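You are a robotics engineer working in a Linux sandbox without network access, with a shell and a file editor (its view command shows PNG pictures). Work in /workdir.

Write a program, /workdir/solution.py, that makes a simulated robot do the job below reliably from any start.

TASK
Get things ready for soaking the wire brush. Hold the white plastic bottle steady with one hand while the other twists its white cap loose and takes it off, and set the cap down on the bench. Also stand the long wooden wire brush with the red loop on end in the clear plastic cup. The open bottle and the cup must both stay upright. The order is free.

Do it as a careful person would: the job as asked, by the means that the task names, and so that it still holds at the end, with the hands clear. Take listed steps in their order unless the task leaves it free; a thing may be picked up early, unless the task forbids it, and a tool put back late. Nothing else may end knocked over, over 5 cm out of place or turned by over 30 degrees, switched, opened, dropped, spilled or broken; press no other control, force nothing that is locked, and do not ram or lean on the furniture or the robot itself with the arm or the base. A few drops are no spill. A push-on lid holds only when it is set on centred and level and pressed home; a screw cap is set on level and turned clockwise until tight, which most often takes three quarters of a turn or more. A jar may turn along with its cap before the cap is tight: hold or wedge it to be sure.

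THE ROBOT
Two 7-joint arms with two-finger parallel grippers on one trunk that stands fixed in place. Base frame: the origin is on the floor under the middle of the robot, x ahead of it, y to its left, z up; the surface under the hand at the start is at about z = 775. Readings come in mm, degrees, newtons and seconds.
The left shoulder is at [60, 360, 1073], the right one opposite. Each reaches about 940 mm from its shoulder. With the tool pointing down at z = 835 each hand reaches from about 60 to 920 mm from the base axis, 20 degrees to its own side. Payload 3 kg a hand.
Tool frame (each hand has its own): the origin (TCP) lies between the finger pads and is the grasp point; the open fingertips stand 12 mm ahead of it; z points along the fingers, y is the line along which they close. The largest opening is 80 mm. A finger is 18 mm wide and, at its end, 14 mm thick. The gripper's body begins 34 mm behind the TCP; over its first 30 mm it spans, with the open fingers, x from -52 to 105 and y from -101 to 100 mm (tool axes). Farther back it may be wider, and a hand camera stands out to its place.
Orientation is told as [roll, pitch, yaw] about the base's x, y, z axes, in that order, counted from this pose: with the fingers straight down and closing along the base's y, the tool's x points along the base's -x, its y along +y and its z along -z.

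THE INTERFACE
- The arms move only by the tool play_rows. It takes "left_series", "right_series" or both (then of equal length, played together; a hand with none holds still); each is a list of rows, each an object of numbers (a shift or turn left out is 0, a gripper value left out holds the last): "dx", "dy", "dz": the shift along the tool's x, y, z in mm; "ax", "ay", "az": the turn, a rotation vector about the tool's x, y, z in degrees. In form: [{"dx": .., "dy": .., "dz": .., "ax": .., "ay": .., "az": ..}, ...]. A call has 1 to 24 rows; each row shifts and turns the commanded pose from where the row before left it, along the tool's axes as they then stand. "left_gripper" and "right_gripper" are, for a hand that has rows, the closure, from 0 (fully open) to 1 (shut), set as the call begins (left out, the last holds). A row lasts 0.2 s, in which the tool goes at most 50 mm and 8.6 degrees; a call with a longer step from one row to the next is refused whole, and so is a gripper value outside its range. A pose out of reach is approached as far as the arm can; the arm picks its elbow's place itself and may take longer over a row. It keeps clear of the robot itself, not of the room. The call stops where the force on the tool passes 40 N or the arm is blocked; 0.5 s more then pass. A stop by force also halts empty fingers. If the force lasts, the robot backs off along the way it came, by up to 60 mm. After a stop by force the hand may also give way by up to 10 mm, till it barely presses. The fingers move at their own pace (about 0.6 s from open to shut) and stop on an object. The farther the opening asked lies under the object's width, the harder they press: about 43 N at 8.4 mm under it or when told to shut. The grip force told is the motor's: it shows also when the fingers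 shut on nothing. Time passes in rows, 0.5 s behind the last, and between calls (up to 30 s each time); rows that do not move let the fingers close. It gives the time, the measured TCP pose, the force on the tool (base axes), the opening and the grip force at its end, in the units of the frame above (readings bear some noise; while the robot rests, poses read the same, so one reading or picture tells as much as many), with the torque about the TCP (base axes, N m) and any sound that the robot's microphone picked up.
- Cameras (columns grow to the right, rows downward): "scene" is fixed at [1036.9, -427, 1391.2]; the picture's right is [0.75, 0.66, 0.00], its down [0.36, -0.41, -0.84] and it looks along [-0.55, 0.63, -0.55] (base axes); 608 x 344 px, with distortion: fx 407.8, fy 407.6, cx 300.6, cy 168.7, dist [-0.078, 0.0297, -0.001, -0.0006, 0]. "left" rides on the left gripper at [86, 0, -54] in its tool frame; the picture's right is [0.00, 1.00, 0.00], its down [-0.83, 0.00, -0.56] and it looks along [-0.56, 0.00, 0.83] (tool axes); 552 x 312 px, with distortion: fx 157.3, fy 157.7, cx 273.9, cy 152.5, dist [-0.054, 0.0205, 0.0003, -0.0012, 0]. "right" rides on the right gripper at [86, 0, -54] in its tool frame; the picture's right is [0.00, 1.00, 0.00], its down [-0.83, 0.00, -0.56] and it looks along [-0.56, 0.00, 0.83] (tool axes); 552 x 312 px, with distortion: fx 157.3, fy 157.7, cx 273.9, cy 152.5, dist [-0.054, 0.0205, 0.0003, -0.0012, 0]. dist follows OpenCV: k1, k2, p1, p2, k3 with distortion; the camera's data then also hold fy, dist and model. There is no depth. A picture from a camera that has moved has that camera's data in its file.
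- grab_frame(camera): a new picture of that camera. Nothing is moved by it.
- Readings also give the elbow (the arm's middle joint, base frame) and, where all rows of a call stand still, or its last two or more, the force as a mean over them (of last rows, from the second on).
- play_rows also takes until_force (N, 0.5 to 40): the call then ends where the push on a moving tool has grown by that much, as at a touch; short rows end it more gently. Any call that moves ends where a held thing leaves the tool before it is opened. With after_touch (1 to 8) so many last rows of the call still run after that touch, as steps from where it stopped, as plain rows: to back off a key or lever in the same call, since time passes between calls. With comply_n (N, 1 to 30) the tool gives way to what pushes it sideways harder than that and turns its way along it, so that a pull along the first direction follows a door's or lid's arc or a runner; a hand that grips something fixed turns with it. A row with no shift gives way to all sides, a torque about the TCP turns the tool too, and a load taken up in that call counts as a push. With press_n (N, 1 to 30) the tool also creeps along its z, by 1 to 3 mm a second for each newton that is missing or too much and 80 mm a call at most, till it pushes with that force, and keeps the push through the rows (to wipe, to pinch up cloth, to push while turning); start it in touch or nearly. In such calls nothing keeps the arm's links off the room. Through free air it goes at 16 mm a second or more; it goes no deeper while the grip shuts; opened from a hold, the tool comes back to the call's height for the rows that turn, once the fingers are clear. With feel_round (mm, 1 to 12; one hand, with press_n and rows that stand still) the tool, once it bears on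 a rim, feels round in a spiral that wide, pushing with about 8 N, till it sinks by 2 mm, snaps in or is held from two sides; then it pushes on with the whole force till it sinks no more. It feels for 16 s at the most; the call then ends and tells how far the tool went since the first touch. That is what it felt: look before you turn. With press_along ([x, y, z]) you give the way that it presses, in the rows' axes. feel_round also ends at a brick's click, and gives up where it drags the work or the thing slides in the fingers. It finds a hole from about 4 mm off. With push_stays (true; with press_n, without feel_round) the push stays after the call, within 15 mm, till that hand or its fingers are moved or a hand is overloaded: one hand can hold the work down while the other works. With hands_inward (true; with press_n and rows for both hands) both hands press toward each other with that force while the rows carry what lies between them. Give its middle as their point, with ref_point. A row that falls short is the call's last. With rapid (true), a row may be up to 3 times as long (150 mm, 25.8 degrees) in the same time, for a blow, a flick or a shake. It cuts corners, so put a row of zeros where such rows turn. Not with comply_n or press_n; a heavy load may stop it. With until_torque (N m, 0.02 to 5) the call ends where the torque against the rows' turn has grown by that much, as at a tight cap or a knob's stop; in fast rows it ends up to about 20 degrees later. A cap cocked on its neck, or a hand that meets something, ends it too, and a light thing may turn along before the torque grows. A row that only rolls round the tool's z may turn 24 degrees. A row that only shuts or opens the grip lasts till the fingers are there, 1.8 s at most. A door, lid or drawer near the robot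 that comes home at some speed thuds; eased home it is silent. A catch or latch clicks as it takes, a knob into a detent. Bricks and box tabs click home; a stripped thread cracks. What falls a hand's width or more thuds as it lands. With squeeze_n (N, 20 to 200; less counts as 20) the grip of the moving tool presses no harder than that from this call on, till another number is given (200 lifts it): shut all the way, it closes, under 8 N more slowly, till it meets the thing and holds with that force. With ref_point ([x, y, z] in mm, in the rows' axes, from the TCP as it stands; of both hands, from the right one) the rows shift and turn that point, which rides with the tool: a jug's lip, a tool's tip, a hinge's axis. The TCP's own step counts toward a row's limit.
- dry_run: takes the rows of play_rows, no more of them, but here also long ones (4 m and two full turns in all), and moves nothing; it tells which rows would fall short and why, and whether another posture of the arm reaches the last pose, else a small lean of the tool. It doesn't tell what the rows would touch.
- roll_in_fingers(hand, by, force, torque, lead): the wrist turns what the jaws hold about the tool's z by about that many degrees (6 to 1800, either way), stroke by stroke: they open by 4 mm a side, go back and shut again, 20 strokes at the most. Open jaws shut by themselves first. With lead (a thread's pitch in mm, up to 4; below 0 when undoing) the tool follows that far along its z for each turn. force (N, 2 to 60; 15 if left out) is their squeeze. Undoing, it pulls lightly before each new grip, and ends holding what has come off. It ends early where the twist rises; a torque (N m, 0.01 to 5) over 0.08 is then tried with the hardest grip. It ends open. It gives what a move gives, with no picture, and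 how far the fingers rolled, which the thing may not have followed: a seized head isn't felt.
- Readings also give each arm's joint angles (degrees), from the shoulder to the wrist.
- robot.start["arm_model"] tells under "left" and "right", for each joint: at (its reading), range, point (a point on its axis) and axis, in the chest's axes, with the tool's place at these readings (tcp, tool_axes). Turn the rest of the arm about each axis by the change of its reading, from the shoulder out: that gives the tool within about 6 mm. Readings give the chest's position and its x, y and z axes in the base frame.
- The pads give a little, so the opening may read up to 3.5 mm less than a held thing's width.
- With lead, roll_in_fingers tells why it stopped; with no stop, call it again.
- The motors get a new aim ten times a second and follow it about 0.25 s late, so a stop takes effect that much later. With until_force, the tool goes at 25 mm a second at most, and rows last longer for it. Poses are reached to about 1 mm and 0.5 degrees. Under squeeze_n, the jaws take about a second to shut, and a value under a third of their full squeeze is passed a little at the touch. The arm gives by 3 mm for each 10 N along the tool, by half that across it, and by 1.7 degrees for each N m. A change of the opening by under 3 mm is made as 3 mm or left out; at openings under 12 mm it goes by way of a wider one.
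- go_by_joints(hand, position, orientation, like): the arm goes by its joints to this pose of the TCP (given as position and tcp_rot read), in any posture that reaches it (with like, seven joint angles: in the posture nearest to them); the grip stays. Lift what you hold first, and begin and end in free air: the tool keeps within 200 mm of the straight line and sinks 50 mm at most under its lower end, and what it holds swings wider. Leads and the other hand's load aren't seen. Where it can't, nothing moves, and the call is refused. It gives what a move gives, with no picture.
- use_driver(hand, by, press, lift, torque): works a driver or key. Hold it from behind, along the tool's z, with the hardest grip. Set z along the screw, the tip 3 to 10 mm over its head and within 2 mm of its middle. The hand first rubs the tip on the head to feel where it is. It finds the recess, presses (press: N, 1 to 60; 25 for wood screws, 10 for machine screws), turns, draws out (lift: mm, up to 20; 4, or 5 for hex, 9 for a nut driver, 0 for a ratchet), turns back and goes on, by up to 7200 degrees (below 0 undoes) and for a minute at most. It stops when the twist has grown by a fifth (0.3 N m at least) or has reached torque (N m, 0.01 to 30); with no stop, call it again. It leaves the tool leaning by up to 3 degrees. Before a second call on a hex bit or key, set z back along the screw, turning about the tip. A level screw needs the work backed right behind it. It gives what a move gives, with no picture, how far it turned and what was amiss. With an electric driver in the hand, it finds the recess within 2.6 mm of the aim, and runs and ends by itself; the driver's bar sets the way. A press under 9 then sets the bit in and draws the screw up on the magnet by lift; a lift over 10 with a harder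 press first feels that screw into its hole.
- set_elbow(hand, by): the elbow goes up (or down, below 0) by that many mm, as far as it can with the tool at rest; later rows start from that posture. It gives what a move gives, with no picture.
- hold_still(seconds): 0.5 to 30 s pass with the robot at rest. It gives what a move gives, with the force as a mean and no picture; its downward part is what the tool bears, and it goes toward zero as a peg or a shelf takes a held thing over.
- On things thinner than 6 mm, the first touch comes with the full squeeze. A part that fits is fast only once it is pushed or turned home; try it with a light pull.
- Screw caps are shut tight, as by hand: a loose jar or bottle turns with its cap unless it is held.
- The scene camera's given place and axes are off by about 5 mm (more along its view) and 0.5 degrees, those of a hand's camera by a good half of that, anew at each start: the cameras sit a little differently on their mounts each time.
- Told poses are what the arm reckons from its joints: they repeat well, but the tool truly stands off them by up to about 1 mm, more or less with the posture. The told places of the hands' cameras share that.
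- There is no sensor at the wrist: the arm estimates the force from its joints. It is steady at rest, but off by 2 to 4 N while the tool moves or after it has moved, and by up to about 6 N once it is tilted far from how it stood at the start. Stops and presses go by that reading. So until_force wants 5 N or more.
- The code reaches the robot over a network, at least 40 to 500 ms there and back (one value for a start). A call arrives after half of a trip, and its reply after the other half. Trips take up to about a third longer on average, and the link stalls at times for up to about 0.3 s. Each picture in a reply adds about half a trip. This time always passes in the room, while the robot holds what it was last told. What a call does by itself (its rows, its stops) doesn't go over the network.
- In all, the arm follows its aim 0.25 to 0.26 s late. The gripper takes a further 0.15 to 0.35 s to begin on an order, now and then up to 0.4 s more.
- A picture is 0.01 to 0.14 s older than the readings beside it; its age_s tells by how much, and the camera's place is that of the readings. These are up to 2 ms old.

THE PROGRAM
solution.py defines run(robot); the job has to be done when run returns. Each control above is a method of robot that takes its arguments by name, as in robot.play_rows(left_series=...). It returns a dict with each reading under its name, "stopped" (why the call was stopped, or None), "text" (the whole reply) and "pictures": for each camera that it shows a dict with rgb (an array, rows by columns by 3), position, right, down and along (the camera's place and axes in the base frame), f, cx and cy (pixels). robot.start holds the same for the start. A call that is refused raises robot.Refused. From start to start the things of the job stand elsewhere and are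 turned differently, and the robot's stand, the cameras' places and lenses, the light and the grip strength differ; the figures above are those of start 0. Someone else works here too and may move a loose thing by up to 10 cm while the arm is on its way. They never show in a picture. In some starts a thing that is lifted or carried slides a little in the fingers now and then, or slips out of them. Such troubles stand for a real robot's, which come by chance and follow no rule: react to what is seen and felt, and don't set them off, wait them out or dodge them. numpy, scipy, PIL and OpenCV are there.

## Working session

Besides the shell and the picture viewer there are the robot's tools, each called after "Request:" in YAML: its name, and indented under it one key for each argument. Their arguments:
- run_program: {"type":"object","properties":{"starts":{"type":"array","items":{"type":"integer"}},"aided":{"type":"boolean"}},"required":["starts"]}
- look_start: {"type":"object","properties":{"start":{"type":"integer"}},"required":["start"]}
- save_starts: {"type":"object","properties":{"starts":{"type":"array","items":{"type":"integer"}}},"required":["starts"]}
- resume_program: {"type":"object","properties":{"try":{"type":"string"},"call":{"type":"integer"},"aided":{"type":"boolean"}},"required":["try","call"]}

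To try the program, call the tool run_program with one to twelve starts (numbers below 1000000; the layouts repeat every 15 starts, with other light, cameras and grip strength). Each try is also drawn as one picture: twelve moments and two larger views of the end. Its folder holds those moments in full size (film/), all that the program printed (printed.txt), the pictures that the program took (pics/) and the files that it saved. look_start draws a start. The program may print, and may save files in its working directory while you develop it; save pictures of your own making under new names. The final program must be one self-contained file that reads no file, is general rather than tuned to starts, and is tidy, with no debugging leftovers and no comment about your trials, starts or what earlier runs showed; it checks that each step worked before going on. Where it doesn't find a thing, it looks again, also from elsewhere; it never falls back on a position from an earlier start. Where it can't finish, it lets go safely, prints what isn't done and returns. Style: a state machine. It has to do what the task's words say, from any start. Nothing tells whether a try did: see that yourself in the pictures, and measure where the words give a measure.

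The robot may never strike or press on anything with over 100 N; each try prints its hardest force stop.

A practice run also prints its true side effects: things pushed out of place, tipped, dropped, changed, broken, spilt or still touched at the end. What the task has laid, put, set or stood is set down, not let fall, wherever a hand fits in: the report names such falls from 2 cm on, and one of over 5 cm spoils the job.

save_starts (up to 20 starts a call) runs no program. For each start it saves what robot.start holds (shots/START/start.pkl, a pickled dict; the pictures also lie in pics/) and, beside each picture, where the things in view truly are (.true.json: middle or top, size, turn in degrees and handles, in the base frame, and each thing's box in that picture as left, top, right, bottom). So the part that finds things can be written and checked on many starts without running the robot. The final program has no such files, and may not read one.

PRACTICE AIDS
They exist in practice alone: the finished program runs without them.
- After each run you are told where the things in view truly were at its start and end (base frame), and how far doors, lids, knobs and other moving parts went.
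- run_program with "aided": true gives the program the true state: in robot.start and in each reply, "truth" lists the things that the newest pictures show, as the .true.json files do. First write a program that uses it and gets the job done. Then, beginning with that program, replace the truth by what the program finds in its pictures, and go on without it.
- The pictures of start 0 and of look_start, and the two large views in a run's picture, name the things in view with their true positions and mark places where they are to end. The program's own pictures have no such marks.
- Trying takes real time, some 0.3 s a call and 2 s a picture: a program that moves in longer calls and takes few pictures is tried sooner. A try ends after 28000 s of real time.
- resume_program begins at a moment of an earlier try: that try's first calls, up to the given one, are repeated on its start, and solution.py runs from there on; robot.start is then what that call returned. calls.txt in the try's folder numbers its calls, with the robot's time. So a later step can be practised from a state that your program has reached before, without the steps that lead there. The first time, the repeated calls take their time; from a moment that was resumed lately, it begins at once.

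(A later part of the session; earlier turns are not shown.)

```bash
cd /workdir && cat src/70_hand.py; sed -n 1,330p src/80_job.py
```

```text
# ---------------------------------------------------------------- moving a hand

WIDTHS = {"bottle": (66, 78), "bottle's top": (22, 38), "cap": (26, 38),
          "brush": (7, 36), "brush with its loop": (24.8, 30)}


class Setback(Exception):
    """A step did not come out as meant."""


class Link:
    """The robot's controls and its newest readings."""

    def __init__(self, robot):
        self.robot, self.reading = robot, robot.start

    def call(self, control, **arguments):
        try:
            reply = getattr(self.robot, control)(**arguments)
        except self.robot.Refused as refusal:
            raise Setback(f"{control} was refused: {refusal}") from None
        if "left_position" in reply:
            self.reading = reply
        return reply


def rows_between(start, goal, step, spin):
    """Equal rows from one tool pose to another, of at most step mm and spin degrees."""
    swing = Rotation.from_matrix(start.R.T @ goal.R).as_rotvec(degrees=True)
    count = int(np.ceil(max(np.linalg.norm(goal.p - start.p) / step, np.linalg.norm(swing) / spin, 1)))
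    shifts = [between(start, goal, i / count).R.T @ (goal.p - start.p) for i in range(count)]
    return [dict(zip(("dx", "dy", "dz", "ax", "ay", "az"), (np.r_[shift, swing] / count).tolist()))
            for shift in shifts]


def rows_along(poses, step, spin):
    return [row for start, goal in zip(poses, poses[1:]) for row in rows_between(start, goal, step, spin)]


class Hand:
    """One arm with its gripper and camera. It remembers the way by which it came in from above.

    load names the thing that it carries, and grip is the pose of a carried brush in the tool frame.
    """

    REST_POSTURE = (0, 0, 0, 125, 0, 60, 0)
    GUARD = 12.0

    def __init__(self, link, side):
        self.link, self.side = link, side
        self.arm = Arm(link.robot.start, side)
        self.rest = Pose(np.array([400.0, SIDE[side] * 480.0, HIGH_WITH_BRUSH]), DOWN)
        self.mount_error = np.zeros(3)
        self.opening = self.gap
        self.way_out = []
        self.load = self.grip = None

    def read(self, name):
        return np.array(self.link.reading[f"{self.side}_{name}"], float)

    @property
    def pose(self):
        return Pose(self.read("position"), Rotation.from_euler("xyz", self.read("tcp_rot"), True).as_matrix() @ DOWN)

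    @property
    def gap(self):
        return float(self.read("finger_gap"))

    @property
    def posture(self):
        return self.read("joint angles")

    @property
    def spheres(self):
        return self.arm.spheres(self.posture, self.gap)

    @property
    def parked(self):
        return self.is_at(self.rest, 8)

    def lowest_at(self, pose):
        """The height of the lowest point of the hand, or of a brush in it, at a pose."""
        points = [HAND_BODY[:, :3], hand_fingers(self.gap)[:, :3]]
        if self.load == "brush":
            points.append(place(self.grip, BRUSH_SHAPE))
        return place(pose, np.vstack(points))[:, 2].min()

    def look(self):
        picture = self.link.call("grab_frame", camera=self.side)["pictures"][self.side]
        return View(picture, self.pose, self.gap, self.mount_error)

    def calibrate(self):
        error, contrast = find_mount_error([self.look()])
        if contrast > 0.1:
            self.mount_error = error

    def play(self, rows, **options):
        """Play rows, and tell why they were stopped, if they were."""
        for first in range(0, len(rows), 24):
            series = {f"{self.side}_series": rows[first:first + 24]}
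            stopped = self.link.call("play_rows", **series, **options)["stopped"]
            if stopped:
                return stopped
        return None

    def is_at(self, goal, within=4.0):
        return np.linalg.norm(self.pose.p - goal.p) < within and angle_between(self.pose.R, goal.R) < within / 2

    def move(self, goal, step=25.0, gently=False, via=()):
        """Go straight to a pose, or by way of others; gently, the hand is slow and stops at a touch."""
        options = {"until_force": self.GUARD} if gently else {}
        for poses in ([*via, goal], [goal]):
            stopped = self.play(rows_along([self.pose, *poses], step, step / 3.5) + [{}], **options)
            if stopped:
                raise Setback(f"the {self.side} hand was {stopped}")
            if self.is_at(goal, 1.5):
                return
        if not self.is_at(goal):
            raise Setback(f"the {self.side} hand fell short")

    def advance(self, goal, **options):
        """Move on into the room, to come back the same way."""
        self.way_out.append(self.pose)
        self.move(goal, **options)

    def feel_to(self, goal, force=6.0):
        """Creep to a pose or to a touch before it, and tell by how much the hand stopped short."""
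        self.play(rows_between(self.pose, goal, 1.5, 2.0), until_force=force)
        return float(np.linalg.norm(self.pose.p - goal.p))

    def lower_to(self, goal):
        """Lower the hand until it bears on something, and take the push off again."""
        self.feel_to(goal)
        self.move(raised(self.pose, 0.8))

    def swing_to(self, goal, posture):
        """Go by the joints, from high enough up, to a pose and a posture."""
        height = HIGH_WITH_BRUSH if self.load == "brush" else HIGH
        if self.pose.p[2] < height - 20:
            self.move(self.arm.gate(self.pose, height))
        angles = Rotation.from_matrix(goal.R @ DOWN).as_euler("xyz", degrees=True)
        reply = self.link.call("go_by_joints", hand=self.side, position=goal.p.tolist(),
                               orientation=angles.tolist(), like=np.array(posture, float).tolist())
        if reply["stopped"] or not self.is_at(goal, 8):
            raise Setback(f"the {self.side} hand did not come round ({reply['stopped']})")

    def enter(self, route):
        """Go to the gate of a route, by its lead or else by a swing, if it is all in reach."""
        if self.load is None:
            self.open(route.opening)
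        if not route.lead:
            try:
                self.swing_to(route.poses[0], route.postures[0])
            except Setback:
                self.park()
                self.swing_to(route.poses[0], route.postures[0])
        rows = rows_along([self.pose, *route.lead, *route.poses[1:]], 1000, 90)
        verdict = self.link.call("dry_run", **{f"{self.side}_series": rows})["text"]
        if "every row is in reach" not in verdict:
            raise Setback(f"the {self.side} hand would not reach: {verdict}")
        if route.lead:
            self.move(route.lead[-1], via=route.lead[:-1])

    def leave(self, keep=0):
        """Go back along the way in, until only so many of its poses are left."""
        while len(self.way_out) > keep:
            self.move(self.way_out.pop(), step=10.0 if self.pose.p[2] < 1000 else 25.0)

    def park(self):
        self.leave()
        if not self.parked:
            self.swing_to(self.rest, self.REST_POSTURE)

    def open(self, gap):
        """Open the fingers, or shut them on nothing; whatever they carried is let go."""
        self.opening, self.load = gap, None
        if abs(self.gap - gap) > 2:
            self.play([{}], **{f"{self.side}_gripper": 1 - gap / 80})

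    def let_go(self, gap):
        """Open in stages, so that a thing that was set down settles instead of following a finger."""
        for stage in (self.gap + 4, self.gap + 10, gap):
            self.open(stage)

    def shut_on(self, name):
        self.play([{}], squeeze_n=60, **{f"{self.side}_gripper": 1.0})
        self.play([{}])
        self.expect_grip(name)

    def grips(self, name):
        narrowest, widest = WIDTHS[name]
        return narrowest < self.gap < widest

    def expect_grip(self, name):
        if not self.grips(name):
            raise Setback(f"the {self.side} fingers are {self.gap:.0f} mm apart, so they don't hold the {name}")

# ---------------------------------------------------------------- the job

class State(Enum):
    PREPARE = auto()
    SURVEY = auto()
    CHOOSE = auto()
    MOVE_BOTTLE = auto()
    HOLD_BOTTLE = auto()
    UNSCREW = auto()
    RELEASE_BOTTLE = auto()
    SET_CAP_DOWN = auto()
    TAKE_CAP = auto()
    PUSH_BRUSH = auto()
    DRAG_BRUSH = auto()
    TAKE_BRUSH = auto()
    PASS_BRUSH = auto()
    STAND_BRUSH = auto()
    LAY_BRUSH_DOWN = auto()
    RETURN_BOTTLE = auto()
    BACK_OFF = auto()
    CLEAR_HANDS = auto()
    FINISH = auto()


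class Job:
    """The state machine. Each state is the method of its name and returns the next state.

    Every piece of work ends by clearing the hands and surveying the bench, whether it went well
    or not, and the next piece is chosen from what the survey shows.
    """

    # rounds of (distance to the side, height, distances ahead) from which each hand looks over the bench
    LOOKOUTS = ((110, 1090, (380, 560, 740)), (10, 1130, (300, 470, 650)), (260, 1110, (340, 560, 760)))
    BRUSH_SEEN, BRUSH_SEEN_CLOSE = 0.14, 0.35
    WATCHED_LEG = 30.0
    BOTTLE_LEEWAY = 40.0
    MOST_STROKES, THREAD_LEAD, SHORTEST_THREAD = 14, 3.0, 270.0
    QUICK_TRIES, MOST_TRIES, MOST_SETBACKS = 3, 7, 40

    def __init__(self, robot):
        link = Link(robot)
        self.hands = {side: Hand(link, side) for side in SIDE}
        self.arms = [hand.arm for hand in self.hands.values()]
        self.scene = self.chosen = self.plan = self.holder = None
        self.cap_off = self.cap_set_down = self.bottle_moved = self.brush_stood = False
        self.cap_turned = 0.0
        self.visits, self.failures = Counter(), Counter()

    def run(self):
        state, setbacks = State.PREPARE, 0
        while state is not None:
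            self.visits[state] += 1
            try:
                state = getattr(self, state.name.lower())()
            except Setback as setback:
                print(f"{state.name}: {setback}")
                self.failures[self.chosen] += 1
                setbacks += 1
                if setbacks >= self.MOST_SETBACKS:
                    state = State.FINISH
                else:
                    state = State.BACK_OFF if self.failures[self.chosen] <= self.QUICK_TRIES else State.CLEAR_HANDS

    # ---- helpers

    def other(self, hand):
        return next(each for each in self.hands.values() if each is not hand)

    def carrier(self, name):
        return next((hand for hand in self.hands.values() if hand.load == name), None)

    def bottle_shape(self):
        return OPEN_BOTTLE if self.cap_off else BOTTLE

    def look(self, hand):
        view = hand.look()
        view.hide(self.other(hand).spheres)
        return view

    def look_round(self):
        return [self.look(hand) for hand in self.hands.values()]

    def expect_in_place(self, views, needed=None):
        """Make sure that the bottle and the cup show nowhere but where they were, and that the needed one does."""
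        scene = self.scene
        for thing, foot, beside in ((self.bottle_shape(), scene.bottle, scene.cup), (CUP, scene.cup, scene.bottle)):
            if foot is None:
                continue
            there = find_round(views, thing, scene.room.free_feet(foot, 120, beside))
            if there is not None and score_near(views, thing, there) > score_near(views, thing, foot) + 0.12:
                self.scene = scene.changed(**{thing.name: there})
                raise Setback(f"the {thing.name} is {distance(there, foot):.0f} mm from where it was")
            if thing.name == needed and not shows_round(views, thing, foot):
                self.scene = scene.changed(**{thing.name: None})
                raise Setback(f"the {thing.name} isn't seen where it was")

    def creep(self, hand, goal, needed=None):
        """Go to a pose: among the things gently and in short legs, with a look after each. Give the last views."""
        start = hand.pose
        shares = np.linspace(0, 1, 2 + int(np.linalg.norm(goal.p - start.p) / self.WATCHED_LEG))[1:]
        poses = [between(start, goal, share) for share in shares]
        high = list(itertools.takewhile(lambda pose: hand.lowest_at(pose) > OVER_ALL_THINGS, poses))
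        hand.way_out.append(start)
        for pose in poses[max(len(high) - 1, 0):]:
            hand.move(pose, step=20, gently=hand.lowest_at(pose) <= OVER_ALL_THINGS)
            views = self.look_round()
            self.expect_in_place(views, needed)
        return views

    def enter(self, route):
        """Bring a hand to its route's gate; give the hand, and the route with the postures that the arm will take."""
        hand = self.hands[route.arm.side]
        hand.enter(route)
        if route.lead:
            route = next(find_routes(self.scene, [hand.arm], [(0, route.poses)], route.opening, posture=hand.posture),
                         None)
            if route is None:
                raise Setback(f"the {hand.side} arm has come to a posture that leaves it no room")
        return hand, route

    def come_near(self, route, target, needed=None):
        """Bring a hand to the first pose past its route's gate, watched by the other; give it and both views."""
        hand, route = self.enter(route)
        watcher = self.other(hand)
        shapes = [route.arm.spheres(posture, route.opening) for posture in route.postures]
        if hand.load == "brush":
            shapes[0] = np.vstack([shapes[0], as_spheres(place(compose(hand.pose, hand.grip), BRUSH_SHAPE))])
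        watch = next(watch_routes(self.scene, watcher.arm, watcher.pose, watcher.posture, target, shapes), None)
        watcher.open(80)
        if watch is not None:
            watcher.advance(watch.poses[-1], step=30)
        return hand, self.creep(hand, route.poses[1], needed)

    def come_near_bottle(self, route):
        """Come near the bottle, see it again, and give the hand and the route's further poses put right."""
        hand, views = self.come_near(route, self.scene.bottle + 90 * UP, "bottle")
        shift = (refine_round(views, self.bottle_shape(), self.scene.bottle)[0] - self.scene.bottle) / 2
        shift = shift if np.linalg.norm(shift) < 3 else 0
        self.scene.bottle = self.scene.bottle + shift
        return hand, [shifted(pose, shift) for pose in route.poses[2:]]

    def follow_brush(self, views, poses):
        """See the lying brush again, and give these poses put right by as much as it lies off."""
        before = self.scene.brush
        brush, score = fit_brush(views, before, KNOT, (3, 3, 0, 0, 0, 2.5))
        righted = [compose(compose(brush, inverse(before)), pose) for pose in poses]
        if score < self.BRUSH_SEEN_CLOSE or distance(righted[0].p, poses[0].p) > 10:
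            raise Setback("the brush isn't seen where it was")
        self.scene.brush = brush
        return righted

    def come_over_brush(self):
        """Come down to just over the lying brush; give the hand and the plan's further poses put right."""
        hand, _ = self.come_near(self.plan, place(self.scene.brush, KNOT))
        poses = self.plan.poses[2:]
        for height in (100, 25):
            poses = self.follow_brush(self.creep(hand, raised(poses[0], height)), poses)
        return hand, poses

    def straddle_brush(self, hand, grasp):
        """Lower the open fingers round the brush, and give its pose in the tool frame."""
        hand.move(raised(grasp, 20), gently=True)
        if hand.feel_to(grasp, 8) > 4:
            raise Setback("the fingers met something above the bench")
        self.follow_brush(self.look_round(), [grasp])
        return compose(inverse(hand.pose), self.scene.brush)

    def see_brush_in(self, hand, views):
        """Measure how the brush lies in a hand, and tell by what angle that differs from the belief."""
        hand.expect_grip("brush")
        believed = compose(hand.pose, hand.grip)
        brush, score = fit_brush(views, believed, inverse(hand.grip).p, (3, 1.5, 2, 4, 9, 5))
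        if score < self.BRUSH_SEEN_CLOSE:
            raise Setback(f"the brush isn't seen in the {hand.side} hand")
        hand.grip = compose(inverse(hand.pose), brush)
        return np.degrees(np.arccos(min(brush.R[:, 0] @ believed.R[:, 0], 1)))

    # ---- looking and choosing

    def prepare(self):
        for hand in self.hands.values():
            hand.open(80)
            hand.park()
            hand.calibrate()
        return State.SURVEY

    def survey(self):
        before, views = self.scene, []
        for aside, height, aheads in self.LOOKOUTS:
            for side, hand in self.hands.items():
                hand = self.other(hand) if hand.load else hand
                hand.open(80)
                for ahead in aheads:
                    lookout = Pose(np.array([ahead, SIDE[side] * aside, height], float), DOWN)
                    hand.move(hand.arm.gate(lookout, height), step=30)
                    views.append(self.look(hand))
                hand.park()
            self.scene = self.read_bench(views)
            if not self.missing():
                break
        if before is not None and self.scene.differs_from(before):
            self.failures.clear()
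        self.scene.bottle_home = before.bottle_home if self.bottle_moved else self.scene.bottle
        return State.CHOOSE

    def read_bench(self, views):
        room = Room(views)
        scene = Scene(room, find_round(views, self.bottle_shape(), room.free_feet()))
        scene.cup = find_round(views, CUP, room.free_feet(beside=scene.bottle))
        if self.cap_off and not self.carrier("cap"):
            scene.cap = find_round(views, CAP, room.free_feet(beside=scene.bottle))
        if not self.carrier("brush"):
            scene.brush_in_cup = self.brush_stood and scene.cup is not None and loop_shows_over(views, scene.cup)
            if not scene.brush_in_cup:
                brush, score = find_brush(views, room)
                scene.brush = brush if score > self.BRUSH_SEEN else None
        room.finish(scene.blocks())
        return scene

    def missing(self):
        scene = self.scene
        found = {"bottle": scene.bottle is not None, "cup": scene.cup is not None,
                 "cap": scene.cap is not None or not self.cap_off or self.carrier("cap"),
                 "brush": scene.brush is not None or scene.brush_in_cup or self.carrier("brush")}
        return [name for name in found if not found[name]]

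    def choose(self):
        """Go on with the first thing to do that has a plan; each failure moves on to the next best plan."""
        for state, plans in self.things_to_do():
            if self.visits[state] < self.MOST_TRIES:
                best = list(itertools.islice(plans, self.failures[state] + 1))
                if best:
                    self.chosen, self.plan = state, best[self.failures[state] % len(best)]
                    return state
        return State.FINISH if all(hand.parked for hand in self.hands.values()) else State.CLEAR_HANDS

    def things_to_do(self):
        """Yield the states that would bring the job on, each with its plans, the preferred first."""
        scene, arms = self.scene, self.arms
        if hand := self.carrier("cap"):
            yield State.SET_CAP_DOWN, cap_routes(scene, hand.arm, hand.pose, hand.posture)
            return
        if hand := self.carrier("brush"):
            yield from self.things_to_do_with_brush(hand)
            return
        if scene.bottle is not None and not self.cap_off:
            yield State.HOLD_BOTTLE, hold_routes(scene, arms, 10)
            yield State.MOVE_BOTTLE, room_making_routes(scene, arms, hold_routes)
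            yield State.HOLD_BOTTLE, hold_routes(scene, arms, 4)
        if scene.cap is not None and not self.cap_set_down:
            yield State.TAKE_CAP, cap_taking_routes(scene, arms)
        if scene.brush is not None and scene.cup is not None and self.visits[State.STAND_BRUSH] < self.MOST_TRIES:
            yield from self.ways_to_get_brush()
        if scene.bottle is not None and distance(scene.bottle, scene.bottle_home) > self.BOTTLE_LEEWAY:
            yield State.RETURN_BOTTLE, homing_routes(scene, arms)

    def ways_to_get_brush(self):
        """With room to spare first; then after putting the cap or the bottle out of the way; then in a tight spot."""
        scene, arms = self.scene, self.arms
        for least in (14, 9, 5):
            yield State.TAKE_BRUSH, take_routes(scene, arms, least)
            yield State.PUSH_BRUSH, push_routes(scene, arms, least, take_routes)
            if least < 14:
                yield State.DRAG_BRUSH, drag_routes(scene, arms, least)
                if scene.cap is not None and any(brush_routes(scene.changed(cap=None), arms, least)):
                    yield State.TAKE_CAP, cap_taking_routes(scene, arms)
                if scene.bottle is not None and any(brush_routes(scene.changed(bottle=None), arms, least)):
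                    yield State.MOVE_BOTTLE, room_making_routes(scene, arms, lambda *at: brush_routes(*at[:2], least))
        yield State.PUSH_BRUSH, push_routes(scene, arms, 5, pinch_routes)

    def things_to_do_with_brush(self, hand):
        """Carry it low from where it is; once the hand is parked and the bench surveyed, it may also be swung."""
        scene, taker, start = self.scene, self.other(hand), (hand.pose, hand.posture)
        for start in (start, ()) if hand.parked else (start,):
            if scene.cup is not None:
                yield State.STAND_BRUSH, stand_routes(scene, hand.arm, hand.grip, *start)
                yield State.PASS_BRUSH, pass_plans(scene, hand.arm, taker.arm, hand.grip, *start)
        if hand.parked:
            yield State.LAY_BRUSH_DOWN, lay_routes(scene, hand.arm, hand.grip)

    # ---- the bottle

    def move_bottle(self):
        hand, (take, put, over) = self.come_near_bottle(self.plan)
        self.creep(hand, take, "bottle")
        hand.shut_on("bottle's top")
        self.bottle_moved = True
        try:
            for pose in (take, put):
                hand.move(raised(pose, 8), step=6)
                hand.expect_grip("bottle's top")
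        finally:
            hand.feel_to(Pose(at_height(hand.pose.p, take.p[2] - 3), take.R), 8)
            hand.let_go(CAP_OPENING)
            hand.way_out = [Pose(at_height(hand.pose.p, over.p[2]), over.R)]
        return State.CLEAR_HANDS

    def return_bottle(self):
        return self.move_bottle()

    def hold_bottle(self):
        hand, poses = self.come_near_bottle(self.plan)
        for pose in poses:
            self.creep(hand, pose, "bottle")
        self.holder = hand
        hand.shut_on("bottle")
        self.scene.bottle = at_height(hand.pose.p + (HOLD_SHORT + 2) * heading(yaw_of(hand.pose)), BENCH)
        return State.UNSCREW

    def unscrew(self):
        """Twist stroke by stroke; once the cap may be free, try after each whether it lifts off."""
        hand, held = self.other(self.holder), self.holder.pose
        route = next(twist_routes(self.scene, self.arms, self.plan), None)
        if route is None:
            raise Setback("there is no room to twist the cap")
        hand.way_out.clear()
        hand.enter(route)
        hand.advance(route.poses[1], step=20)
        seen, _ = refine_round([self.look(hand)], BOTTLE, self.scene.bottle)
        begin = route.poses[2]
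        hand.advance(begin, gently=True)
        rise = self.THREAD_LEAD * STROKE / 360
        for stroke in range(self.MOST_STROKES):
            hand.shut_on("cap")
            self.holder.expect_grip("bottle")
            stopped = hand.play([{"az": -STROKE / 10, "dz": -rise / 10}] * 10 + [{}])
            if stopped:
                raise Setback(f"the twist was {stopped}")
            self.cap_turned += STROKE
```

```bash
cd /workdir && sed -n '331,$p' src/80_job.py; cat dev/hook.py dev/build.sh
```

```text
            turned = hand.pose
            if self.cap_turned > self.SHORTEST_THREAD and hand.feel_to(raised(turned, 18), 9) < 3 and hand.grips("cap"):
                self.holder.expect_grip("bottle")
                self.cap_off, hand.load = True, "cap"
                hand.move(raised(turned, CAP_LIFT), step=10)
                hand.way_out.clear()
                return State.RELEASE_BOTTLE
            hand.open(CAP_OPENING)
            if not self.holder.is_at(held, 2):
                self.holder.move(held, step=2)
            hand.move(raised(begin, min((stroke + 1) * rise, 3)))
        raise Setback("the cap doesn't come off")

    def release_bottle(self):
        hand = self.holder
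        hand.open(80)
        hand.leave(keep=1)
        route = next(exit_routes(self.scene, hand.arm, hand.pose, hand.posture, self.other(hand).spheres), None)
        if route is None:
            raise Setback("the hand with the cap has to leave first")
        hand.move(route.poses[-1])
        hand.way_out.clear()
        self.holder = None
        hand.park()
        self.other(hand).expect_grip("cap")
        return State.CHOOSE

    def set_cap_down(self):
        hand = self.carrier("cap")
        _, over, down = self.plan.poses
        hand.move(over, step=20)
        hand.expect_grip("cap")
        self.creep(hand, raised(down, 10))
        hand.lower_to(raised(down, -10))
        hand.expect_grip("cap")
        if hand.pose.p[2] > down.p[2] + 6:
            raise Setback("the cap met something above the bench")
        hand.let_go(CAP_OPENING)
        self.cap_set_down = True
        hand.move(raised(down, 18), gently=True)
        if not shows_round([self.look(hand)], CAP, at_height(down.p, BENCH), within=11):
            hand.shut_on("cap")
            self.cap_set_down, hand.load = False, "cap"
            raise Setback("the cap clings to the fingers")
        return State.CLEAR_HANDS

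    def take_cap(self):
        """Take up a cap that is in the way, or that got to the bench without being set down."""
        hand, _ = self.come_near(self.plan, self.scene.cap)
        take = self.plan.poses[-1]
        views = self.creep(hand, raised(take, 35))
        seen = find_round(views, CAP, square_grid(self.scene.cap, 4, 4))
        if seen is None:
            raise Setback("the cap isn't seen where it was")
        hand.move(shifted(raised(take, 30), seen - self.scene.cap), gently=True)
        hand.move(shifted(take, seen - self.scene.cap), gently=True)
        hand.shut_on("cap")
        self.scene.cap, self.cap_set_down = None, False
        return self.lift(hand, "cap")

    def lift(self, hand, name):
        """Lift what a hand has gripped, once the watching hand is out of the way."""
        self.other(hand).leave()
        hand.load = name
        hand.leave(keep=1)
        hand.way_out.clear()
        hand.expect_grip(name)
        if name == "brush" and by_loop_end(hand.grip):
            self.see_brush_in(hand, [hand.look()])
        return State.CHOOSE

    # ---- the brush

    def push_brush(self):
        hand, (begin, end) = self.come_over_brush()
        hand.move(begin, gently=True)
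        hand.advance(end, gently=True)
        return State.CLEAR_HANDS

    def drag_brush(self):
        hand, (pinch, end, _) = self.come_over_brush()
        self.straddle_brush(hand, pinch)
        try:
            hand.shut_on("brush")
            hand.move(raised(end, 1.5), gently=True, via=[raised(pinch, 1.5)])
        finally:
            hand.let_go(BRUSH_OPENING)
            hand.way_out = [raised(hand.pose, LIFT)]
        return State.CLEAR_HANDS

    def take_brush(self):
        hand, (grasp,) = self.come_over_brush()
        hand.grip = self.straddle_brush(hand, grasp)
        hand.shut_on("brush with its loop" if by_loop_end(hand.grip) else "brush")
        self.scene.brush = None
        return self.lift(hand, "brush")

    def pass_brush(self):
        offer, take = self.plan
        giver, _ = self.enter(offer)
        taker = self.other(giver)
        _, offered, *way_back = offer.poses
        grasp = compose(inverse(compose(offered, giver.grip)), take.poses[-1])
        giver.move(offered)
        taker.enter(take)
        taker.advance(take.poses[1])
        views, goal = [giver.look()], take.poses[-1]
        for back in (90, 50):
            taker.advance(shifted(goal, -back * goal.R[:, 2]), step=15)
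            views.append(taker.look())
            self.see_brush_in(giver, views)
            goal = compose(compose(giver.pose, giver.grip), grasp)
            if angle_between(goal.R, take.poses[-1].R) > 20:
                raise Setback("the brush has turned in the fingers")
        taker.move(shifted(goal, -50 * goal.R[:, 2]), step=10)
        taker.advance(goal, gently=True)
        taker.shut_on("brush")
        taker.load, taker.grip = "brush", inverse(grasp)
        taker.way_out, giver.way_out = [], way_back[::-1]
        giver.open(BRUSH_OPENING)
        giver.park()
        taker.expect_grip("brush")
        self.see_brush_in(taker, [taker.look()])
        return State.CHOOSE

    def stand_brush(self):
        planned = self.carrier("brush").grip
        hand, _ = self.come_near(self.plan, self.scene.cup + 60 * UP, "cup")
        over, inside, back = self.plan.poses[2:]
        hand.advance(over, step=12)
        views = self.look_round()
        self.expect_in_place(views, "cup")
        if self.see_brush_in(hand, views) > 6:
            raise Setback("the brush has turned in the fingers")
        shift = inside.R @ (place(planned, BRUSH_TIP) - place(hand.grip, BRUSH_TIP))
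        hand.move(shifted(over, shift), step=8)
        self.creep(hand, shifted(inside, shift + 18 * UP), "cup")
        hand.feel_to(shifted(inside, shift - 12 * UP))
        self.expect_in_place(self.look_round(), "cup")
        hand.expect_grip("brush")
        self.brush_stood = True
        hand.let_go(PASS_OPENING)
        hand.way_out = [raised(back, 170)]
        hand.move(shifted(back, shift), step=4)
        return State.CLEAR_HANDS

    def lay_brush_down(self):
        hand, _ = self.come_near(self.plan, self.plan.poses[-1].p)
        down = self.plan.poses[-1]
        self.creep(hand, raised(down, 40))
        hand.lower_to(raised(down, -15))
        hand.let_go(BRUSH_OPENING)
        return State.CLEAR_HANDS

    # ---- after a piece of work

    def back_off(self):
        """After a setback with a thing in hand, draw back and choose anew without carrying it away."""
        hand = next((hand for hand in self.hands.values() if hand.load and hand.grips(hand.load)), None)
        if hand is None or self.holder is not None:
            return State.CLEAR_HANDS
        other = self.other(hand)
        other.open(other.opening)
        other.park()
        hand.leave()
        return State.CHOOSE

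    def clear_hands(self):
        """Take both hands out of the work, the one on the bottle last; what is carried stays held."""
        for hand in sorted(self.hands.values(), key=lambda hand: (hand is self.holder, hand.load is not None)):
            if hand.load is None or not hand.grips(hand.load):
                hand.open(hand.opening)
            hand.park()
        self.holder = None
        return State.SURVEY

    def finish(self):
        scene = self.scene
        done = {"the bottle is not seen upright": scene and scene.bottle is not None,
                "the cap is not off": self.cap_off,
                "the cap is not seen on the bench": scene and scene.cap is not None,
                "the brush is not in the cup": scene and scene.brush_in_cup}
        left = [text for text in done if not done[text]]
        print("Not done: " + "; ".join(left) if left else "Done.")


def run(robot):
    Job(robot).run()

# ---- dev only
import pickle, time, warnings
warnings.simplefilter('ignore')
np.set_printoptions(suppress=True, precision=1, linewidth=200)
TRUTH = {}
_call = Link.call
_n = [0]
_state = ['']
LOG = open('log.txt', 'w')
def log(*a): print(*a, file=LOG, flush=True)
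JOB = []
def _links(h):
    if not JOB or JOB[0].scene is None: return ''
    hand = JOB[0].hands[h]
    g = JOB[0].scene.clearance(hand.arm.links(hand.posture[None])[0]) - hand.arm.RADII
    return f'L{g.argmin()}={g.min():.0f}' if g.min() < 40 else ''
def _hooked(self, control, **a):
    for t in self.robot.start.get('truth') or []: TRUTH.setdefault(t['name'], t)
    r = _call(self, control, **a)
    for t in r.get('truth') or []: TRUTH[t['name']] = t
    if control == 'grab_frame':
        _n[0] += 1
        pickle.dump(dict(pic=r['pictures'][a['camera']], truth=dict(TRUTH), cam=a['camera'], state=_state[0],
                         read={k: v for k, v in self.reading.items() if k not in ('pictures', 'truth')}),
                    open(f"shot_{_n[0]:03d}_{a['camera']}.pkl", 'wb'))
        log('   shot', _n[0], a['camera'])
    elif 'left_position' in r:
        h = a.get('hand') or ('left' if 'left_series' in a else 'right')
        log(f"   {r['clock']:.0f}s {control} {h} {np.array(r[h+'_position'])} F={np.array(r[h+'_contact_force'])} gap={r[h+'_finger_gap']} {_links(h)} {'G' if 'until_force' in a else ''} {(r['stopped'] or '')[:60]}")
    return r
Link.call = _hooked
def _wrap_state(name):
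    f = getattr(Job, name)
    def g(self):
        JOB[:] = [self]; _state[0] = name; t = time.process_time()
        log('==', name)
        try: return f(self)
        except Setback as e: log('!!', e); raise
        finally:
            log('   cpu', round(time.process_time() - t, 1))
            if name == 'survey' and self.scene:
                s = self.scene
                log('scene', s.bottle, s.cup, s.cap, s.brush and (s.brush.p, round(direction(s.brush))), s.brush_in_cup)
                log('truth', *[TRUTH[k]['centre'] for k in ('isopropyl bottle', 'rinse cup', 'isopropyl bottle cap', 'brass brush') if k in TRUTH])
            if name not in ('survey', 'choose', 'clear_hands', 'prepare', 'finish'): print(name, end=' ')
    setattr(Job, name, g)
for _s in State: _wrap_state(_s.name.lower())
def _wrap_fn(name, show):
    f = globals()[name]
    def g(*a, **k):
        r = f(*a, **k); log('   ', name, show(a, r)); return r
    globals()[name] = g
_fr = find_round
def find_round(views, thing, feet):
    r = _fr(views, thing._replace(enough=-9), feet)
    if r is None: return None
    sc = outline_score(views, thing, r[None], 0, 14)[0]
    log('    round', thing.name, r[:2], f'{sc:.2f}', [round(float(outline_score([v], thing, square_grid(r, 5, 1), 0, 14).max()), 2) for v in views] if len(views) < 3 else '')
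    return r if sc > thing.enough else None
_wrap_fn('fit_brush', lambda a, r: f"{r[0].p} score {r[1]:.2f} centre {place(r[0],[0,0,11])} truth {TRUTH.get('brass brush',{}).get('centre')} turn {Rotation.from_matrix(a[1].R.T@r[0].R).as_rotvec(degrees=True)} tipshift {place(r[0],BRUSH_TIP)-place(a[1],BRUSH_TIP)}")
_rr = refine_round
def refine_round(views, thing, foot):
    r = _rr(views, thing, foot)
    if _state[0] == 'unscrew': log('    refine', r, 'from', foot, 'truth', TRUTH.get('isopropyl bottle', {}).get('centre'))
    return r
_enter = Hand.enter
def _e(self, route):
    log('   route', self.side, f'merit {route.merit:.0f}', [p.p for p in route.lead], [p.p for p in route.poses], 'yaw', round(yaw_of(route.poses[-1])), 'q', route.postures[-1]); _enter(self, route)
Hand.enter = _e
_shut = Hand.shut_on
def _s(self, name):
    log('   q', self.posture); _shut(self, name)
Hand.shut_on = _s
def direction(b): return np.degrees(np.arctan2(b.R[1,0],b.R[0,0]))
#!/bin/bash
# build.sh [extra files...]
cd /workdir; cat src/*.py "$@" > solution.py; python -m py_compile solution.py && wc -l solution.py; rm -rf __pycache__
```

```bash
cd /workdir && ls runs | tail -12; grep -v '^   shot' runs/033_start13/log.txt | grep -v 'play_rows\|go_by_joints' | cut -c1-260 | head -150
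```

```text
026_start12
026_start13
026_start14
027_start13
028_start13
029_start13
030_start14
031_start14
032_start14
033_start12
033_start13
033_start7
== prepare
   cpu 0.2
== survey
    round bottle [590.   70.2] 0.43 
    round cup [705.  -31.5] 0.44 
    fit_brush [796.7  48.9 775. ] score 0.24 centre [796.7  48.9 786. ] truth [803.0, 54.0, 786.0] turn [ 0.   0.  -1.6] tipshift [2.7 0.8 0. ]
    fit_brush [ 909.2 -336.1  775. ] score 0.14 centre [ 909.2 -336.1  786. ] truth [803.0, 54.0, 786.0] turn [ 0.   0.  -2.8] tipshift [6.4 0.  0. ]
    fit_brush [ 961.3 -335.5  775. ] score 0.16 centre [ 961.3 -335.5  786. ] truth [803.0, 54.0, 786.0] turn [0.  0.  2.5] tipshift [-9.   8.8  0. ]
   cpu 5.7
scene [590.   70.2 775. ] [705.  -31.5 775. ] None (array([796.7,  48.9, 775. ]), 88) False
truth [595.0, 76.0, 854.0] [707.0, -27.0, 830.0] [595.0, 76.0, 928.0] [803.0, 54.0, 786.0]
== choose
   cpu 0.5
== hold_bottle
   route left merit 26 [] [array([ 502.3,   77.9, 1100. ]), array([502.3,  77.9, 923. ]), array([552.1,  73.6, 868. ]), array([582. ,  70.9, 868. ])] yaw -5 q [ -91.5  -39.2  127.1  127.4 -141.2   31.3 -170.7]
    round bottle [595.5  74.8] 0.41 [0.04, 0.46]
    round cup [706.2 -30.8] 0.44 [0.23, 0.57]
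    round bottle [595.2  74. ] 0.37 [0.08, 0.46]
    round cup [706.2 -31.5] 0.33 [0.1, 0.57]
    round bottle [595.5  74.5] 0.38 [0.15, 0.46]
    round cup [706.2 -31. ] 0.37 [0.14, 0.58]
    round bottle [595.2  73.8] 0.37 [0.18, 0.47]
    round cup [706.5 -31. ] 0.26 [-0.01, 0.59]
    round bottle [595.8  73.8] 0.30 [0.07, 0.46]
    round cup [706.5 -30.2] 0.38 [0.15, 0.59]
    round bottle [595.5  73.5] 0.30 [0.09, 0.46]
    round cup [706.5 -30.8] 0.34 [0.02, 0.6]
    round bottle [594.8  73. ] 0.29 [0.1, 0.46]
    round cup [706.5 -30.5] 0.35 [0.06, 0.6]
    round bottle [596.5  74.2] 0.22 [0.04, 0.39]
    round cup [706.8 -30. ] 0.34 [0.03, 0.59]
    round bottle [596.8  74.5] 0.23 [0.05, 0.41]
    round cup [706.5 -30.8] 0.35 [0.04, 0.6]
    round bottle [602.   71.8] 0.23 [0.04, 0.43]
!! the bottle isn't seen where it was
   cpu 2.1
== back_off
   cpu 0.0
== clear_hands
   cpu 0.0
== survey
    round bottle [595.8  66. ] 0.42 
    round cup [705.  -31.5] 0.44 
    fit_brush [796.2  49.  775. ] score 0.25 centre [796.2  49.  786. ] truth [803.0, 54.0, 786.0] turn [ 0.   0.  -0.9] tipshift [0.9 0.9 0. ]
    fit_brush [ 909.7 -321.5  775. ] score 0.14 centre [ 909.7 -321.5  786. ] truth [803.0, 54.0, 786.0] turn [ 0.   0.  -1.1] tipshift [0.  3.7 0. ]
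    fit_brush [ 962.  -334.3  775. ] score 0.15 centre [ 962.  -334.3  786. ] truth [803.0, 54.0, 786.0] turn [ 0.   0.  13.3] tipshift [-29.   28.2   0. ]
   cpu 5.5
scene [595.8  66.  775. ] [705.  -31.5 775. ] None (array([796.2,  49. , 775. ]), 89) False
truth [600.0, 72.0, 854.0] [707.0, -27.0, 830.0] [600.0, 72.0, 928.0] [803.0, 54.0, 786.0]
== choose
   cpu 0.5
== hold_bottle
   route left merit 21 [] [array([ 510.7,   88.8, 1100. ]), array([510.7,  88.8, 923. ]), array([559. ,  75.8, 868. ]), array([588. ,  68.1, 868. ])] yaw -15 q [  31.2   23.1    0.9  131.3 -157.3   46.  -190.6]
    round bottle [600.8  72. ] 0.41 [0.06, 0.46]
    round cup [707.2 -30.5] 0.40 [0.15, 0.57]
    round bottle [600.5  71. ] 0.38 [0.06, 0.46]
    round cup [707.  -30.8] 0.35 [0.05, 0.57]
    round bottle [600.8  70.8] 0.35 [0.08, 0.46]
    round cup [707.2 -30.5] 0.39 [0.13, 0.58]
    round bottle [600.5  70.8] 0.34 [0.12, 0.46]
    round cup [707.2 -30.8] 0.31 [-0.01, 0.58]
    round bottle [600.2  71.5] 0.24 [0.03, 0.46]
    round cup [707.2 -30.5] 0.38 [0.11, 0.58]
    round bottle [600.8  68.8] 0.26 [0.05, 0.46]
    round cup [707.8 -30. ] 0.32 [0.03, 0.58]
    round bottle [600.2  69. ] 0.28 [0.06, 0.46]
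    round cup [707.2 -30.5] 0.34 [0.02, 0.59]
    round bottle [600.8  73.8] 0.19 [0.04, 0.41]
    round cup [707.2 -30.2] 0.37 [0.07, 0.6]
    round bottle [607.8  67.5] 0.21 [0.03, 0.42]
!! the bottle isn't seen where it was
   cpu 1.9
== back_off
   cpu 0.0
== clear_hands
   cpu 0.0
== survey
    round bottle [600.8  60. ] 0.41 
    round cup [705.2 -30.8] 0.40 
    fit_brush [796.7  48.6 775. ] score 0.25 centre [796.7  48.6 786. ] truth [803.0, 54.0, 786.0] turn [ 0.   0.  -1.9] tipshift [3.1 0.4 0. ]
    fit_brush [ 909.2 -334.3  775. ] score 0.14 centre [ 909.2 -334.3  786. ] truth [803.0, 54.0, 786.0] turn [0.  0.  2.5] tipshift [-6.9 -7.3  0. ]
    fit_brush [ 962.  -336.7  775. ] score 0.15 centre [ 962.  -336.7  786. ] truth [803.0, 54.0, 786.0] turn [0.  0.  2.2] tipshift [-7.8 10.5  0. ]
    round bottle [602.8  61.2] 0.47 
    round cup [705.2 -31. ] 0.37 
    fit_brush [796.9  49.2 775. ] score 0.24 centre [796.9  49.2 786. ] truth [803.0, 54.0, 786.0] turn [ 0.   0.  -1.7] tipshift [3. 1. 0.]
    fit_brush [ 961.3 -335.8  775. ] score 0.15 centre [ 961.3 -335.8  786. ] truth [803.0, 54.0, 786.0] turn [0.  0.  2.5] tipshift [-6.1  2.6  0. ]
    fit_brush [ 910.6 -335.1  775. ] score 0.11 centre [ 910.6 -335.1  786. ] truth [803.0, 54.0, 786.0] turn [ 0.  0. -4.] tipshift [13.  -7.4  0. ]
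    round bottle [603.   60.8] 0.45 
    round cup [705.2 -31. ] 0.42 
    fit_brush [796.5  48.3 775. ] score 0.24 centre [796.5  48.3 786. ] truth [803.0, 54.0, 786.0] turn [ 0.   0.  -1.6] tipshift [2.4 0.1 0. ]
    fit_brush [ 961.2 -334.7  775. ] score 0.14 centre [ 961.2 -334.7  786. ] truth [803.0, 54.0, 786.0] turn [0.  0.  2.6] tipshift [-6.3  3.8  0. ]
    fit_brush [ 908.  -323.7  775. ] score 0.10 centre [ 908.  -323.7  786. ] truth [803.0, 54.0, 786.0] turn [0.  0.  1.7] tipshift [ 0.4 -1.6  0. ]
   cpu 27.1
scene [603.   60.8 775. ] [705.2 -31.  775. ] None (array([796.5,  48.3, 775. ]), 88) False
truth [606.0, 66.0, 854.0] [707.0, -27.0, 830.0] [606.0, 66.0, 928.0] [803.0, 54.0, 786.0]
== choose
   cpu 0.6
== hold_bottle
   route right merit 14 [] [array([ 546.4,   -6.7, 1100. ]), array([546.4,  -6.7, 923. ]), array([578.6,  31.6, 868. ]), array([597.9,  54.6, 868. ])] yaw 50 q [  34.    31.9    1.7  115.3  158.2   38.4 -168.6]
    round bottle [594.2  67.5] 0.43 [0.47, 0.05]
!! the bottle is 11 mm from where it was
   cpu 0.4
== back_off
   cpu 0.0
== clear_hands
   cpu 0.0
== survey
    round bottle [601.2  60. ] 0.41 
    round cup [700.  -34.5] 0.40 
    fit_brush [797.3  48.9 775. ] score 0.25 centre [797.3  48.9 786. ] truth [803.0, 54.0, 786.0] turn [ 0.   0.  -2.1] tipshift [4.1 0.6 0. ]
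    fit_brush [ 908.5 -334.5  775. ] score 0.14 centre [ 908.5 -334.5  786. ] truth [803.0, 54.0, 786.0] turn [ 0.   0.  -2.5] tipshift [5.3 1.6 0. ]
    fit_brush [ 961.4 -334.5  775. ] score 0.16 centre [ 961.4 -334.5  786. ] truth [803.0, 54.0, 786.0] turn [0.  0.  2.5] tipshift [-9.   9.9  0. ]
    round bottle [602.5  61.2] 0.47 
    round cup [705.  -30.5] 0.37 
    fit_brush [797.2  49.  775. ] score 0.23 centre [797.2  49.  786. ] truth [803.0, 54.0, 786.0] turn [ 0.   0.  -1.7] tipshift [3.4 0.8 0. ]
    fit_brush [ 961.  -334.4  775. ] score 0.15 centre [ 961.  -334.4  786. ] truth [803.0, 54.0, 786.0] turn [0.  0.  2.8] tipshift [-6.8  4.2  0. ]
    fit_brush [ 910.9 -323.7  775. ] score 0.12 centre [ 910.9 -323.7  786. ] truth [803.0, 54.0, 786.0] turn [ 0.   0.  -6.8] tipshift [18.3  4.8  0. ]
    round bottle [602.8  61. ] 0.45 
    round cup [705.  -31.5] 0.41 
    fit_brush [797.1  48.4 775. ] score 0.23 centre [797.1  48.4 786. ] truth [803.0, 54.0, 786.0] turn [ 0.  0. -2.] tipshift [3.8 0.1 0. ]
    fit_brush [ 960.8 -334.2  775. ] score 0.14 centre [ 960.8 -334.2  786. ] truth [803.0, 54.0, 786.0] turn [0. 0. 3.] tipshift [-7.4  4.6  0. ]
    fit_brush [ 906.7 -325.2  775. ] score 0.10 centre [ 906.7 -325.2  786. ] truth [803.0, 54.0, 786.0] turn [0.  0.  2.7] tipshift [-2.7 -3.6  0. ]
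   cpu 25.8
scene [602.8  61.  775. ] None None (array([797.1,  48.4, 775. ]), 88) False
truth [606.0, 66.0, 854.0] [707.0, -27.0, 830.0] [606.0, 66.0, 928.0] [803.0, 54.0, 786.0]
== choose
   cpu 0.8
== hold_bottle
   route left merit 21 [] [array([ 517.7,   83.8, 1100. ]), array([517.7,  83.8, 923. ]), array([566. ,  70.8, 868. ]), array([595. ,  63.1, 868. ])] yaw -15 q [  34.1   24.1   -1.9  129.5 -157.    44.9 -189.9]
    round bottle [606.5  66.5] 0.40 [0.05, 0.44]
    round bottle [606.5  66. ] 0.36 [0.06, 0.44]
    round bottle [606.2  65.5] 0.33 [0.05, 0.44]
    round bottle [606.2  65.5] 0.33 [0.11, 0.44]
    round bottle [607.   62.2] 0.23 [0.04, 0.44]
    round bottle [606.4  64.9] 0.24 [0.05, 0.44]
    round bottle [605.9  63.4] 0.26 [0.07, 0.44]
    round bottle [606.6  67.9] 0.18 [0.04, 0.4]
    round bottle [610.1  61.1] 0.21 [0.0, 0.44]
   q [   6.3   26.6   24.8  130.3 -158.    49.1 -200.8]
   cpu 1.6
== unscrew
   route right merit 28 [] [array([ 607. ,   60.8, 1100. ]), array([607. ,  60.8, 979. ]), array([607. ,  60.8, 934. ]), array([607. ,  60.8, 934. ])] yaw -160 q [  44.    33.    -7.7   92.3    5.1   55.1 -165.4]
    refine (array([610.7,  60.3, 775. ]), np.float64(0.42393029254077147)) from [607.   60.8 775. ] truth [609.0, 60.0, 854.0]
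   q [ 51.6  33.8 -16.8  92.4  11.2  55.2 -98.9]
   q [ 50.5  33.8 -15.5  92.1  10.7  55.5 -98.9]
   q [ 51.1  33.6 -16.3  92.4  11.1  55.5 -98.9]
   q [ 52.1  33.8 -17.4  92.3  11.7  55.6 -99.2]
   cpu 0.2
== release_bottle
   cpu 0.2
```

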